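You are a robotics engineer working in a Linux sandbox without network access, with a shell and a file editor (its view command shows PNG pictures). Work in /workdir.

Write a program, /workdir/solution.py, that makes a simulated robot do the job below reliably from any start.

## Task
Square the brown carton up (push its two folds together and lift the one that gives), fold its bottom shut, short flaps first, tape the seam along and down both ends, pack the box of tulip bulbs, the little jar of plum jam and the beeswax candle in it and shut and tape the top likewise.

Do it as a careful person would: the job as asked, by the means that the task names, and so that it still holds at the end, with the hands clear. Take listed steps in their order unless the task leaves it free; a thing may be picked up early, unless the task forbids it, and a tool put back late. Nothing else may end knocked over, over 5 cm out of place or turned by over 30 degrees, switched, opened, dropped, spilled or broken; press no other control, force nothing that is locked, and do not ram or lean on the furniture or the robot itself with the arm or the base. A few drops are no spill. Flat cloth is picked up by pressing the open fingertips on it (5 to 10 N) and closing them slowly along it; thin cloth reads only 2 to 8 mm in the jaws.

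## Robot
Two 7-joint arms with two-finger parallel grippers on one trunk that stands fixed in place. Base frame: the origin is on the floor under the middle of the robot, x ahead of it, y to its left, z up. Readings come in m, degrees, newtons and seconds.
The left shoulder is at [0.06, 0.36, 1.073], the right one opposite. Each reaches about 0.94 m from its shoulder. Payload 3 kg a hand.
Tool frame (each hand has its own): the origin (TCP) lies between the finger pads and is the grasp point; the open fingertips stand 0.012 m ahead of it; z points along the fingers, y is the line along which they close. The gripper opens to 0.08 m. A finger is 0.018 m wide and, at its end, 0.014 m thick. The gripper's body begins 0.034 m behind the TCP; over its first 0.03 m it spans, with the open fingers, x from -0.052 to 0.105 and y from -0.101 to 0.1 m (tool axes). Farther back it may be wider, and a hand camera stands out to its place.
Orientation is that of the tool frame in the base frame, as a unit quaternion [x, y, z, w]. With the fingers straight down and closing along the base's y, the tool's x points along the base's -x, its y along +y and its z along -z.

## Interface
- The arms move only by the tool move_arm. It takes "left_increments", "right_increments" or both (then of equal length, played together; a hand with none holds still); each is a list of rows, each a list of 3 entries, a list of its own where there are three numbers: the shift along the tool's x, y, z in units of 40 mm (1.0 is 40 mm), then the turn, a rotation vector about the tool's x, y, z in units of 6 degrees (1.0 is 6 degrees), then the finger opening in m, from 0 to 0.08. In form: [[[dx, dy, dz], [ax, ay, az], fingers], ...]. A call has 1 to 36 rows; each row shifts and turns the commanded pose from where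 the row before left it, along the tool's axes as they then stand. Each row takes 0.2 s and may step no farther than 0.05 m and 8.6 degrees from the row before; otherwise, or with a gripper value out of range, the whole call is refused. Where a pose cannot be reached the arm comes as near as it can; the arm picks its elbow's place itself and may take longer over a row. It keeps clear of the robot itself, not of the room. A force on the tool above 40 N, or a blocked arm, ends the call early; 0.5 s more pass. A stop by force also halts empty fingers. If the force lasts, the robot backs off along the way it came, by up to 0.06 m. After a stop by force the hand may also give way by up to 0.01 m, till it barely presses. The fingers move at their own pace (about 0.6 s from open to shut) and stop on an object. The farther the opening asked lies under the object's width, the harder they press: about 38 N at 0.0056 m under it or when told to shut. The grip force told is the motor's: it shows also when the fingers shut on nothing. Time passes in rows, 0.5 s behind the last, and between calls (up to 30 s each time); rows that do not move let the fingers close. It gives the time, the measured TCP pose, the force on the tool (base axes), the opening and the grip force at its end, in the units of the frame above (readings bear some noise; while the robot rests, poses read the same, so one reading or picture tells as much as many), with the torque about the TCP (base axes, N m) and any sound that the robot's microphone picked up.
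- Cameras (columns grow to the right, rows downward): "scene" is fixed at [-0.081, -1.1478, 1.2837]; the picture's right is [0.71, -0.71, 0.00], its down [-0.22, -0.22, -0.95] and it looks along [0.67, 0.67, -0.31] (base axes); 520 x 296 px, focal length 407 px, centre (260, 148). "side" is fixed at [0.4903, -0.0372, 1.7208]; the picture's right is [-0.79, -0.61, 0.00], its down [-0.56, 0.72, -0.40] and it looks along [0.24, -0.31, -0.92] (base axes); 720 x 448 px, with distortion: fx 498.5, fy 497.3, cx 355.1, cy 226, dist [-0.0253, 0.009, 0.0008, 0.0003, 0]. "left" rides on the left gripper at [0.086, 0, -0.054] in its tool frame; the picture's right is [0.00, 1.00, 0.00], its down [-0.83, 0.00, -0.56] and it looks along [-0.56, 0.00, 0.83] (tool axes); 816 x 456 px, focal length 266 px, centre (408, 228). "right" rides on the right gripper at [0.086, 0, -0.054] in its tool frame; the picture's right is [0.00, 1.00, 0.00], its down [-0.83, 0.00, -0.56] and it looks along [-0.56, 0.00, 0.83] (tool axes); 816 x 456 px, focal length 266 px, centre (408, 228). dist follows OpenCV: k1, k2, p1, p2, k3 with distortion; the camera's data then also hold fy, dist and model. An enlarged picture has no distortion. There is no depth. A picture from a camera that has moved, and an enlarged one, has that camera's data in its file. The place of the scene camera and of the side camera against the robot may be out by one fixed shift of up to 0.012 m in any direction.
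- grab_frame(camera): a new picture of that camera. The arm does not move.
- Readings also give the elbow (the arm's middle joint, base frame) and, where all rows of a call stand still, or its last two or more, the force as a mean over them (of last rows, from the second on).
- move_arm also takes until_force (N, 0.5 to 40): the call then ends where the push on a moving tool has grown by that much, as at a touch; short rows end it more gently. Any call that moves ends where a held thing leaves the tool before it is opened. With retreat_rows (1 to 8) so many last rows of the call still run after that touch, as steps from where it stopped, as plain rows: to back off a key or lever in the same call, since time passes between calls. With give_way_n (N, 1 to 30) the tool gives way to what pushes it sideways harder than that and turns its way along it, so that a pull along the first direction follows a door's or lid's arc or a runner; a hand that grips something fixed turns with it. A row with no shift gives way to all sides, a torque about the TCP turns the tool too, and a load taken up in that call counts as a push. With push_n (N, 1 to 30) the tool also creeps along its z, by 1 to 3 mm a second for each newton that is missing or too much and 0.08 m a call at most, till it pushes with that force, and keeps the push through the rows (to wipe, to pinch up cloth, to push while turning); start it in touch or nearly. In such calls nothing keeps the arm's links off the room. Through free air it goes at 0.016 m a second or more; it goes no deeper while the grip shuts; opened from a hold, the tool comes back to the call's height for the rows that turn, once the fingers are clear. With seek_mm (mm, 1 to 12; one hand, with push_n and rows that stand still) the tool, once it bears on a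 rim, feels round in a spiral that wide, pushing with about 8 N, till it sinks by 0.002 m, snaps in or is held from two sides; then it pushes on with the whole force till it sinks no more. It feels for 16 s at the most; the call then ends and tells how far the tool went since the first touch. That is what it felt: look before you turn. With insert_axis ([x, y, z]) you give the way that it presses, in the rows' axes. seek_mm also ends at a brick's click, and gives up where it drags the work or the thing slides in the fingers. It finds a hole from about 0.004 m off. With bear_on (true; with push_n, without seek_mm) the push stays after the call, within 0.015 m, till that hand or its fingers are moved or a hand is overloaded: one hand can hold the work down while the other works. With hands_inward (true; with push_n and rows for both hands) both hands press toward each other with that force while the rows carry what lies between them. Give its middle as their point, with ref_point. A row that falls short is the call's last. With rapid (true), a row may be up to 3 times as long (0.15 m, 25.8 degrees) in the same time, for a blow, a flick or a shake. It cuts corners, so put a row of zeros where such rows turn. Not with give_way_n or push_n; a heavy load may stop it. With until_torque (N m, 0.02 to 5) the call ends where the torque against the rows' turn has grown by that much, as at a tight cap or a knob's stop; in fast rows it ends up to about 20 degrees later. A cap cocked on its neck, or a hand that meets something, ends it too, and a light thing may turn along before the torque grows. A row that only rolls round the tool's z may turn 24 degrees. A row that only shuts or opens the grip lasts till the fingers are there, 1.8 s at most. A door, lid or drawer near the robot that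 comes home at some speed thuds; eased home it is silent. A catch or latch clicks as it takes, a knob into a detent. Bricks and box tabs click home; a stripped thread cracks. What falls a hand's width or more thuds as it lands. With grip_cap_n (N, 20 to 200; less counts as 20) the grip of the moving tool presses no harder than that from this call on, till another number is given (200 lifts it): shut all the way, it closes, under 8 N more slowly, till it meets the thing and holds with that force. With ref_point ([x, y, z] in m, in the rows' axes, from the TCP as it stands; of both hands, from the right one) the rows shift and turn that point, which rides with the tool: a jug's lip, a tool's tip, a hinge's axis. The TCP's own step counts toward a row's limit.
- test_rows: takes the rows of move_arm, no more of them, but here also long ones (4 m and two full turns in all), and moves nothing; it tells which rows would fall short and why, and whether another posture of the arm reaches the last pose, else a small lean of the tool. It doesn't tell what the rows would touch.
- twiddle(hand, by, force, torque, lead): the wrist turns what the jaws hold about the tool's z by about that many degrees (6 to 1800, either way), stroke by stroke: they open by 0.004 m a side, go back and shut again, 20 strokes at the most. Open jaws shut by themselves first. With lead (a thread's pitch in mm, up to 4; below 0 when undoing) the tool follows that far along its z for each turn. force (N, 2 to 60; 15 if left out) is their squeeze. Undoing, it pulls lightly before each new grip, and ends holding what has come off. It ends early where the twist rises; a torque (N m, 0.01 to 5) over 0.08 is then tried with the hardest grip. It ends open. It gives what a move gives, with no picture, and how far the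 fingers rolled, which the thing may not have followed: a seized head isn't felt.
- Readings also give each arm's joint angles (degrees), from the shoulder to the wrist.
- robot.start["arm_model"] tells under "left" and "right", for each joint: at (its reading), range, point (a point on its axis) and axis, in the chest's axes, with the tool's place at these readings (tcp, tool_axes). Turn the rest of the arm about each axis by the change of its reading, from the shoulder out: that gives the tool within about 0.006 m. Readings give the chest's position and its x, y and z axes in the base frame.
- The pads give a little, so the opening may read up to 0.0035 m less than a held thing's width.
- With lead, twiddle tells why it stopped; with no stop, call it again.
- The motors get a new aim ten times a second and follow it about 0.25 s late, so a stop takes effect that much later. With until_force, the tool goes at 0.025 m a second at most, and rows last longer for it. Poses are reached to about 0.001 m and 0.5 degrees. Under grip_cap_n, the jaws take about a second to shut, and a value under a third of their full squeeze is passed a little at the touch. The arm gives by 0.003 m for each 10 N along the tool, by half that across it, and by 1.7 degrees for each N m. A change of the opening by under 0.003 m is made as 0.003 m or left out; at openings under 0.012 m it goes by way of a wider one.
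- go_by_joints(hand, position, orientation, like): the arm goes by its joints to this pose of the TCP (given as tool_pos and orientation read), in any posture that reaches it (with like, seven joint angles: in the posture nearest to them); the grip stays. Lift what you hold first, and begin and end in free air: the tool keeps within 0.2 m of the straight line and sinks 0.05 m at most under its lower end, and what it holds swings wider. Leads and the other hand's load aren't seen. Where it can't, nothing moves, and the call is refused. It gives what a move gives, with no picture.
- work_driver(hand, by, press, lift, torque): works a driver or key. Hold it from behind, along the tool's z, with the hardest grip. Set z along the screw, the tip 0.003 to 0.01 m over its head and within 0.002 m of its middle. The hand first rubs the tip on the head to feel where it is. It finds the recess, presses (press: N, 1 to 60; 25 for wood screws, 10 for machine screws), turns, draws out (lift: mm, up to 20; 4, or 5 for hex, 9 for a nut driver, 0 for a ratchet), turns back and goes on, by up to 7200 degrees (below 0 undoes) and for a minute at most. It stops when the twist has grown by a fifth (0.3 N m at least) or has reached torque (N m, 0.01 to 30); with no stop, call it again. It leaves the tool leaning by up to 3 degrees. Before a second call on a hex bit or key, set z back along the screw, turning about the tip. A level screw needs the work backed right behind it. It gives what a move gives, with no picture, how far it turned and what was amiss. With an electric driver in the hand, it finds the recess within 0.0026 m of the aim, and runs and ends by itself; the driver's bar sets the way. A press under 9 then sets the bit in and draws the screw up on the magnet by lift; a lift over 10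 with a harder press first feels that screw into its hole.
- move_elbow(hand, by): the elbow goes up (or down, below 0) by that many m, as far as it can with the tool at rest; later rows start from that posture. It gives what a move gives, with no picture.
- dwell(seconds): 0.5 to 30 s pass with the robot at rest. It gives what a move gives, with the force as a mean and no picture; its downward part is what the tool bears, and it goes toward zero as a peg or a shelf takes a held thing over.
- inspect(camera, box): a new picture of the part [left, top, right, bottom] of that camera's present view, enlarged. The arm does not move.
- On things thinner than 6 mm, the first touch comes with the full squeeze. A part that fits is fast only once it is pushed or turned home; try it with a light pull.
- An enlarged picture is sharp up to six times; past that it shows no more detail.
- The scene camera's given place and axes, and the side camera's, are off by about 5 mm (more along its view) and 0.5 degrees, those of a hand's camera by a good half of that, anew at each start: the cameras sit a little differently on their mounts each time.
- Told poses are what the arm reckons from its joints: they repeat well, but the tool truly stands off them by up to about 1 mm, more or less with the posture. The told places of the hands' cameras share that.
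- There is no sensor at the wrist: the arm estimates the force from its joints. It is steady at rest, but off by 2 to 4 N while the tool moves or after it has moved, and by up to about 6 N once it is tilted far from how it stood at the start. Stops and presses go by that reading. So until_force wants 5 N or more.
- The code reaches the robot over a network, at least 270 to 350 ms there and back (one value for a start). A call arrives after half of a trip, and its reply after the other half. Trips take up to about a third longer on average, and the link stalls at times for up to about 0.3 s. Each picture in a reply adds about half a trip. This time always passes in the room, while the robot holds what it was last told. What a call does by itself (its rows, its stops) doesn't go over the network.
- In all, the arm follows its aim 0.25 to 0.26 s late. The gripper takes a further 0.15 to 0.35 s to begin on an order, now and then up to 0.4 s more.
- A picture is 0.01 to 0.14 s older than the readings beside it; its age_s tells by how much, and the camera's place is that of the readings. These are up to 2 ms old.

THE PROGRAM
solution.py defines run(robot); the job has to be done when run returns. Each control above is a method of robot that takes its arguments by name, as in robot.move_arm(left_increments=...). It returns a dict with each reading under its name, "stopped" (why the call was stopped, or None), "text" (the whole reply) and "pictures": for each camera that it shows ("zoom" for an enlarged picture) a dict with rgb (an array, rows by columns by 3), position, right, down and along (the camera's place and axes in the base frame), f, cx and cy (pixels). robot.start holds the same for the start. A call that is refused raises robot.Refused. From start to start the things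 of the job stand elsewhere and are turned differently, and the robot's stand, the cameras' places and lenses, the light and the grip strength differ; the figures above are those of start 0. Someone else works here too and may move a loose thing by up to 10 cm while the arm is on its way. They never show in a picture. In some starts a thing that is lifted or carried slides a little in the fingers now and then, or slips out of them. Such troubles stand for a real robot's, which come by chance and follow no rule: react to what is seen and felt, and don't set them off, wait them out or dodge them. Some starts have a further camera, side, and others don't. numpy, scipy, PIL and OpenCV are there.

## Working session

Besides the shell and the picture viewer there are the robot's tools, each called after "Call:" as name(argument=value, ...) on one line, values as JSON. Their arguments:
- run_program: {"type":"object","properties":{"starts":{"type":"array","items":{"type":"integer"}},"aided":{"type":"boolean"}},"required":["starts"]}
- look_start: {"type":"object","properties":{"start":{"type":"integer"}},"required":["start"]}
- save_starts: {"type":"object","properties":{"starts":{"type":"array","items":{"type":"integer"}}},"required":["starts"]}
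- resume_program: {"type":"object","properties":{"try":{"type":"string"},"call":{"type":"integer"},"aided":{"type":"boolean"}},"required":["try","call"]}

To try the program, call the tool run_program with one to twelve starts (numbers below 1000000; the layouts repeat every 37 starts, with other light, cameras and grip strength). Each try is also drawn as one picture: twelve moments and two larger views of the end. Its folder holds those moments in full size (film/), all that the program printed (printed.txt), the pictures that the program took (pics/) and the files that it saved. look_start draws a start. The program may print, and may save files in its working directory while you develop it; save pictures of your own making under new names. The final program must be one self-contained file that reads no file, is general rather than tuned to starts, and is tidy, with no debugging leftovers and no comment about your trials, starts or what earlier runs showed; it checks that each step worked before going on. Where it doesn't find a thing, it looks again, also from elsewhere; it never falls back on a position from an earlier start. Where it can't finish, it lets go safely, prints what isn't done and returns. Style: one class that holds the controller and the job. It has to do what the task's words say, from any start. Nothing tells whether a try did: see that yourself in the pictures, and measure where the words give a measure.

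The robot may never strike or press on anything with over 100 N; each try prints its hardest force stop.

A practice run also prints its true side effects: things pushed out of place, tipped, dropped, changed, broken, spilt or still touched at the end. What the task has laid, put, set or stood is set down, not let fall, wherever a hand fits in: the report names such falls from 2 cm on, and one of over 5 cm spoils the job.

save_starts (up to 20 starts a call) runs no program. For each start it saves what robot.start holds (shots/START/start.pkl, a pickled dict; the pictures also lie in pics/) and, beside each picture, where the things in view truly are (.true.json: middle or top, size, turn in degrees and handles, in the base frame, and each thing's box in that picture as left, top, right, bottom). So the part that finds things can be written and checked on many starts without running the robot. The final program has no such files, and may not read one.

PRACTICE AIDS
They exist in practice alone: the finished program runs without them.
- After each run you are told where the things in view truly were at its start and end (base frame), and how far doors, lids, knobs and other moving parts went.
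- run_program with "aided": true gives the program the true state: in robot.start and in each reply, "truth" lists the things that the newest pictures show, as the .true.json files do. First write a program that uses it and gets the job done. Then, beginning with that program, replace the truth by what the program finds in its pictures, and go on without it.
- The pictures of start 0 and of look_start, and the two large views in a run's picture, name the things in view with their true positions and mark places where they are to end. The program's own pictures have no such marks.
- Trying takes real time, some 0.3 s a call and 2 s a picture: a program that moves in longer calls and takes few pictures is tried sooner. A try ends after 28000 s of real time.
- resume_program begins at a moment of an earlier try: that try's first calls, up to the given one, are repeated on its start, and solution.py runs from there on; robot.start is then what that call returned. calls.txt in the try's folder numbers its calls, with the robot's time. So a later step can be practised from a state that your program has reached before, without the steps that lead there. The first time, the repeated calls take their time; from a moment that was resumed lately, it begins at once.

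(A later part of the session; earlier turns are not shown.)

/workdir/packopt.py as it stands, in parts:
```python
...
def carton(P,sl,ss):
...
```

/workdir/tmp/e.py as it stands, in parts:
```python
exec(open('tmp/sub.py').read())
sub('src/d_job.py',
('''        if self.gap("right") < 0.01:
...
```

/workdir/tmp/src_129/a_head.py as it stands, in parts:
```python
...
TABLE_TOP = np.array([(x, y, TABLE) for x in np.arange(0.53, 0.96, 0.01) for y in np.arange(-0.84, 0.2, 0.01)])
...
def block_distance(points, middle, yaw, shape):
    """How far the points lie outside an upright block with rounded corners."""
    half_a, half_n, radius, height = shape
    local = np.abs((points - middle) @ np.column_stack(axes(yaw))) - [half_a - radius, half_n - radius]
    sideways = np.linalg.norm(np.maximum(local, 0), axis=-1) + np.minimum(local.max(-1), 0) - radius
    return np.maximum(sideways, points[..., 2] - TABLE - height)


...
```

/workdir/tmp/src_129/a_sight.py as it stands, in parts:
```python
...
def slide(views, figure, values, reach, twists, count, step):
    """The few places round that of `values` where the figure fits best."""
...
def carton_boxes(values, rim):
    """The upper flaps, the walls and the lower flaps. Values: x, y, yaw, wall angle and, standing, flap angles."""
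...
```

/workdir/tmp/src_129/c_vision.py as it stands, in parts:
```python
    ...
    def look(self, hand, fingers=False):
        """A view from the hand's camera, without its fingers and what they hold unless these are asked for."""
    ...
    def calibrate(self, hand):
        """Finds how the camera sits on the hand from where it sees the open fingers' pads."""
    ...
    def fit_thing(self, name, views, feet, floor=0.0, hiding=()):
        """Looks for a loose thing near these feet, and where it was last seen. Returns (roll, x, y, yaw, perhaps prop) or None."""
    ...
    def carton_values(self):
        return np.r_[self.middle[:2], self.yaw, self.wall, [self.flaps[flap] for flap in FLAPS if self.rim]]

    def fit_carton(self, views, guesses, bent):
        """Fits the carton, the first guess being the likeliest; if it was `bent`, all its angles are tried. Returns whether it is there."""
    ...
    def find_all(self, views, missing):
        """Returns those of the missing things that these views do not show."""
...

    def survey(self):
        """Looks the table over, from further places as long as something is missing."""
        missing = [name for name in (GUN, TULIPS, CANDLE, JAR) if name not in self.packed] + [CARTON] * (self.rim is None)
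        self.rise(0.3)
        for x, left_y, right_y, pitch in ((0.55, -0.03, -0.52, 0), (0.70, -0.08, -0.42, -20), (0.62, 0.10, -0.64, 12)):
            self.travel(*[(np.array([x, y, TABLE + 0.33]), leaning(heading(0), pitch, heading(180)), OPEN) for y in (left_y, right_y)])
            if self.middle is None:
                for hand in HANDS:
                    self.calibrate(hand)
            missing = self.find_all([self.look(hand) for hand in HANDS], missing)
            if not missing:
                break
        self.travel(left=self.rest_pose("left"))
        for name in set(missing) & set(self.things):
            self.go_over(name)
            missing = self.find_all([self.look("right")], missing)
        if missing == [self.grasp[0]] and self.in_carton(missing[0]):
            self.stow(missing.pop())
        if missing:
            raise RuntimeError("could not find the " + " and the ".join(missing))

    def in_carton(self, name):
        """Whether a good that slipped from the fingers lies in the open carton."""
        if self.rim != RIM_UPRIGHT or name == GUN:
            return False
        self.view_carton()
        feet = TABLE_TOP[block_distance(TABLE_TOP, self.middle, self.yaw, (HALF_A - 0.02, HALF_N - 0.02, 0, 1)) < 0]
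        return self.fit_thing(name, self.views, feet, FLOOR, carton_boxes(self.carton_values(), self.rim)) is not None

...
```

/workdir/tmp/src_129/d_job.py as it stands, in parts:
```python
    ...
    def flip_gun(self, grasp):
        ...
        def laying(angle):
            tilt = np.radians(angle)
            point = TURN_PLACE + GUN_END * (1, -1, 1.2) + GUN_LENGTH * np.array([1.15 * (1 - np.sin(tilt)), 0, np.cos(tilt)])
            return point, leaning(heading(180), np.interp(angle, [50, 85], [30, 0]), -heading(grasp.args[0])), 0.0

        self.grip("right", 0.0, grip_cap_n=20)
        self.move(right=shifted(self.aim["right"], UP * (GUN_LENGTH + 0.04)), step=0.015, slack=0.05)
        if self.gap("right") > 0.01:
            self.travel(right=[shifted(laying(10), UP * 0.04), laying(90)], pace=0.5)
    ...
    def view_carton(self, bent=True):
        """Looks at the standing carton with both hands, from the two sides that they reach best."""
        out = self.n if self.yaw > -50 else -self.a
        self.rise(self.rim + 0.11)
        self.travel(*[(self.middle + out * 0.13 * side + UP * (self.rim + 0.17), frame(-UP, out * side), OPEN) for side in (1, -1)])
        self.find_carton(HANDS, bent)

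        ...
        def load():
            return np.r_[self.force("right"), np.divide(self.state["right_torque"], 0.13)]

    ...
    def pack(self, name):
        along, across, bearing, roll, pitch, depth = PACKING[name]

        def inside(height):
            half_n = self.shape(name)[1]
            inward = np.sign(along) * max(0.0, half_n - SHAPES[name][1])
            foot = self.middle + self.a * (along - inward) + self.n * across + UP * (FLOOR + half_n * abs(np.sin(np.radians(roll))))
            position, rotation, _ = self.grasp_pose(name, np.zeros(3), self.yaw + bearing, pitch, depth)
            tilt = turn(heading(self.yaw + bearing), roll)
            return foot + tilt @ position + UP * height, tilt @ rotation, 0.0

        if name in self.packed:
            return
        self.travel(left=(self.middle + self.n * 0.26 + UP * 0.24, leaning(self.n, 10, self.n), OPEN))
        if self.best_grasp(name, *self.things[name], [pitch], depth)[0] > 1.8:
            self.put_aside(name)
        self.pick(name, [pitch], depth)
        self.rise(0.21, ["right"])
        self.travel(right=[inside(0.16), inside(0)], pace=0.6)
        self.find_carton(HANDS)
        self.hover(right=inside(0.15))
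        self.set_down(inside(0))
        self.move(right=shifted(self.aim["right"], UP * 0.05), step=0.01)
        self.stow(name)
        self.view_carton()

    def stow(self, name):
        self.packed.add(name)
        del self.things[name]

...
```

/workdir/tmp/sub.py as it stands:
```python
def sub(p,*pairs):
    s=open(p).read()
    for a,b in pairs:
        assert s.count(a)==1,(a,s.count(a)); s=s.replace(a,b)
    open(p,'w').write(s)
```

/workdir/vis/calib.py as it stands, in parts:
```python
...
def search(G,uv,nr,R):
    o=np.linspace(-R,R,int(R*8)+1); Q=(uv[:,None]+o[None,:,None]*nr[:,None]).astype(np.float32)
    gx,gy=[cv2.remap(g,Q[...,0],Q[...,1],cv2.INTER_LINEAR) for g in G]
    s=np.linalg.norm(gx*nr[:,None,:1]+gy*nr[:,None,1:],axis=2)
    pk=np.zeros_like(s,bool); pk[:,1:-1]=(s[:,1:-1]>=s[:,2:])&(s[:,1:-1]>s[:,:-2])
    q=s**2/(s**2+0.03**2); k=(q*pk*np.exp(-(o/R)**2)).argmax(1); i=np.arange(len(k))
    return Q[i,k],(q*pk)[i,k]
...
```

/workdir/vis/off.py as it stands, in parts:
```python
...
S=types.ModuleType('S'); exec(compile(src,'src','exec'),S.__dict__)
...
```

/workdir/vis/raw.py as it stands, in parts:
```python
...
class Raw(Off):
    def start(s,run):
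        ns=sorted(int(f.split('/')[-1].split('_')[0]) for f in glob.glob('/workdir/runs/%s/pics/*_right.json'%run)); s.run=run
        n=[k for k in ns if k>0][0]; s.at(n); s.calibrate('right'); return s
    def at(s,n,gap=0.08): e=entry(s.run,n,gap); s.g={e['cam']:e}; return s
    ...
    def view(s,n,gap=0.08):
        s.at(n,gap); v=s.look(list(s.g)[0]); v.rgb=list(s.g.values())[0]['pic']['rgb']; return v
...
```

```bash
cd /workdir && cat > vis/t_in.py <<'EOF'
from raw import *
cv2.setNumThreads(1)
for run in sys.argv[1:]:
    fs=sorted(glob.glob('/workdir/runs/%s/pics/*.json'%run),key=lambda f:int(f.split('/')[-1].split('_')[0]))
    L=[(int(f.split('/')[-1].split('_')[0]),f.split('_')[-1][:-5],json.load(open(f))['position']) for f in fs]
    pairs=[(a[0],b[0]) for a,b in zip(L,L[1:]) if a[1]=='left' and b[1]=='right' and abs(a[2][2]-1.092)<0.004 and abs(b[2][2]-1.092)<0.004]
    o=Raw().start(run); o.at([l[0] for l in L if l[1]=='left' and l[0]>0][0]); o.calibrate('left'); o.prop=0
    out=[]
    for k,(a,b) in enumerate(pairs[1:5]):
        views=[o.view(a),o.view(b)]
        o.middle,o.yaw,o.rim,o.wall=S.WORK_PLACE,S.TAPE_YAW,S.RIM_UPRIGHT,90; o.flaps=dict.fromkeys(S.FLAPS,-55.0); o.things={}
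        known=o.carton_values(); o.fit_carton(views,[known]+S.slide(views,o.carton_figure,known,0.11,range(-27,28,3),2,0.008),True)
        feet=S.TABLE_TOP[S.block_distance(S.TABLE_TOP,o.middle,o.yaw,(S.HALF_A-0.02,S.HALF_N-0.02,0,1))<0]
        for j,name in enumerate(S.PACKING):
            if j not in (k-1,k): continue
            fit=o.fit_thing(name,views,feet,S.FLOOR,S.carton_boxes(o.carton_values(),o.rim))
            out.append('%s%s:%s'%(name[:3],'+' if j<k else '-','no' if fit is None else 'r%d e%.2f t%.2f'%(fit[0],*max(o.fits)[2:])))
    print(run,' | '.join(out),flush=True)
EOF
cd vis && nproc && (for s in 160 161 162 165 166 167 168 169 170; do echo 129_start$s; done; for s in 152 153 154 155 156 157 158; do echo 122_start$s; done) | xargs -P 4 -n 4 python3 t_in.py
```

```text
2
129_start160 box-:no | box+:r0 e0.59 t0.27 | jar-:no | jar+:r0 e0.39 t0.16 | bee-:no | bee+:r0 e0.57 t0.22
122_start155 box-:no | box+:r0 e0.58 t0.26 | jar-:no | jar+:r0 e0.42 t0.17 | bee-:no | bee+:r0 e0.54 t0.20
129_start170 box-:no | box+:r0 e0.55 t0.23 | jar-:no | jar+:r0 e0.41 t0.17 | bee-:no | bee+:r0 e0.54 t0.21
129_start166 box-:no | box+:r0 e0.56 t0.18 | jar-:no | jar+:r0 e0.35 t0.23 | bee-:no | bee+:r0 e0.52 t0.18
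122_start156 box-:no | box+:r0 e0.57 t0.21 | jar-:no | jar+:r0 e0.37 t0.18 | bee-:no | bee+:r0 e0.59 t0.23
129_start161 box-:no | box+:r0 e0.62 t0.24 | jar-:no | jar+:r0 e0.41 t0.15 | bee-:no | bee+:r0 e0.56 t0.26
122_start152 box-:no | box+:r0 e0.60 t0.21 | jar-:no | jar+:r0 e0.41 t0.20 | bee-:no | bee+:r0 e0.56 t0.23
129_start167 box-:no | box+:r0 e0.51 t0.20 | jar-:no | jar+:r0 e0.38 t0.19 | bee-:no | bee+:r0 e0.55 t0.24
122_start157 box-:no | box+:r0 e0.57 t0.27 | jar-:no | jar+:r0 e0.42 t0.19 | bee-:no | bee+:r0 e0.54 t0.23
129_start162 box-:no | box+:r0 e0.59 t0.31 | jar-:no | jar+:r0 e0.40 t0.16 | bee-:no | bee+:r0 e0.55 t0.22
122_start153 box-:no | box+:r0 e0.56 t0.23 | jar-:r90 e0.29 t0.16 | jar+:r0 e0.43 t0.19 | bee-:no | bee+:r0 e0.50 t0.25
129_start168 box-:no | box+:r0 e0.58 t0.29 | jar-:no | jar+:r0 e0.42 t0.17 | bee-:no | bee+:r0 e0.58 t0.21
129_start165 box-:no | box+:r0 e0.62 t0.23 | jar-:no | jar+:r0 e0.46 t0.18 | bee-:no | bee+:r0 e0.59 t0.22
122_start154 box-:no | box+:r0 e0.57 t0.22 | jar-:no | jar+:r0 e0.39 t0.16 | bee-:no | bee+:r0 e0.54 t0.21
122_start158 box-:no | box+:r0 e0.58 t0.25 | jar-:no | jar+:r0 e0.42 t0.18 | bee-:no | bee+:r0 e0.55 t0.24
129_start169 box-:no | box+:r0 e0.56 t0.23 | jar-:no | jar+:r0 e0.45 t0.18 | bee-:no | bee+:r0 e0.55 t0.24
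```

```bash
cd /workdir && python3 - <<'EOF'
exec(open('tmp/sub.py').read())
sub('src/d_job.py',
('''                return point
        raise RuntimeError("the roller did not meet the carton")
''','''                return point
        if felt < force - 1:            # a weak grip yields a little short of the whole force
            raise RuntimeError("the roller did not meet the carton")
        return point
'''),
('''        self.stow(name)
        self.view_carton()
''','''        if not self.in_carton(name) and name not in self.search():     # it may be hidden in there, but must not be outside
            raise RuntimeError(f"the {name} has not stayed in the carton")
        self.stow(name)
'''))
sub('src/c_vision.py',
('''    def survey(self):
        """Looks the table over, from further places as long as something is missing."""
''','''    def search(self):
        """Looks the table over, from further places as long as something is missing. Returns what still is."""
'''),
('''            missing = self.find_all([self.look("right")], missing)
        if missing ==''','''            missing = self.find_all([self.look("right")], missing)
        return missing

    def survey(self):
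        """Finds all the things; a good that slipped from the fingers may have fallen into the carton."""
        missing = self.search()
        if missing =='''),
('"""Whether a good that slipped from the fingers lies in the open carton."""','"""Looks whether a good is in the open carton."""'))
EOF
ls src; python3 build.py --final && cp solution.py tmp/final_7.py && diff tmp/final_6.py tmp/final_7.py; rm -rf tmp/src_141; cp -r src tmp/src_141
```

```text
a_head.py
a_sight.py
a_start.py
b_motion.py
c_vision.py
d_job.py
z_dev.py
822,823c822,823
<     def survey(self):
<         """Looks the table over, from further places as long as something is missing."""
---
>     def search(self):
>         """Looks the table over, from further places as long as something is missing. Returns what still is."""
837a838,842
>         return missing
> 
>     def survey(self):
>         """Finds all the things; a good that slipped from the fingers may have fallen into the carton."""
>         missing = self.search()
844c849
<         """Whether a good that slipped from the fingers lies in the open carton."""
---
>         """Looks whether a good is in the open carton."""
1484c1489,1491
<         raise RuntimeError("the roller did not meet the carton")
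---
>         if felt < force - 1:            # a weak grip yields a little short of the whole force
>             raise RuntimeError("the roller did not meet the carton")
>         return point
1622a1630,1631
>         if not self.in_carton(name) and name not in self.search():     # it may be hidden in there, but must not be outside
>             raise RuntimeError(f"the {name} has not stayed in the carton")
1624d1632
<         self.view_carton()
```

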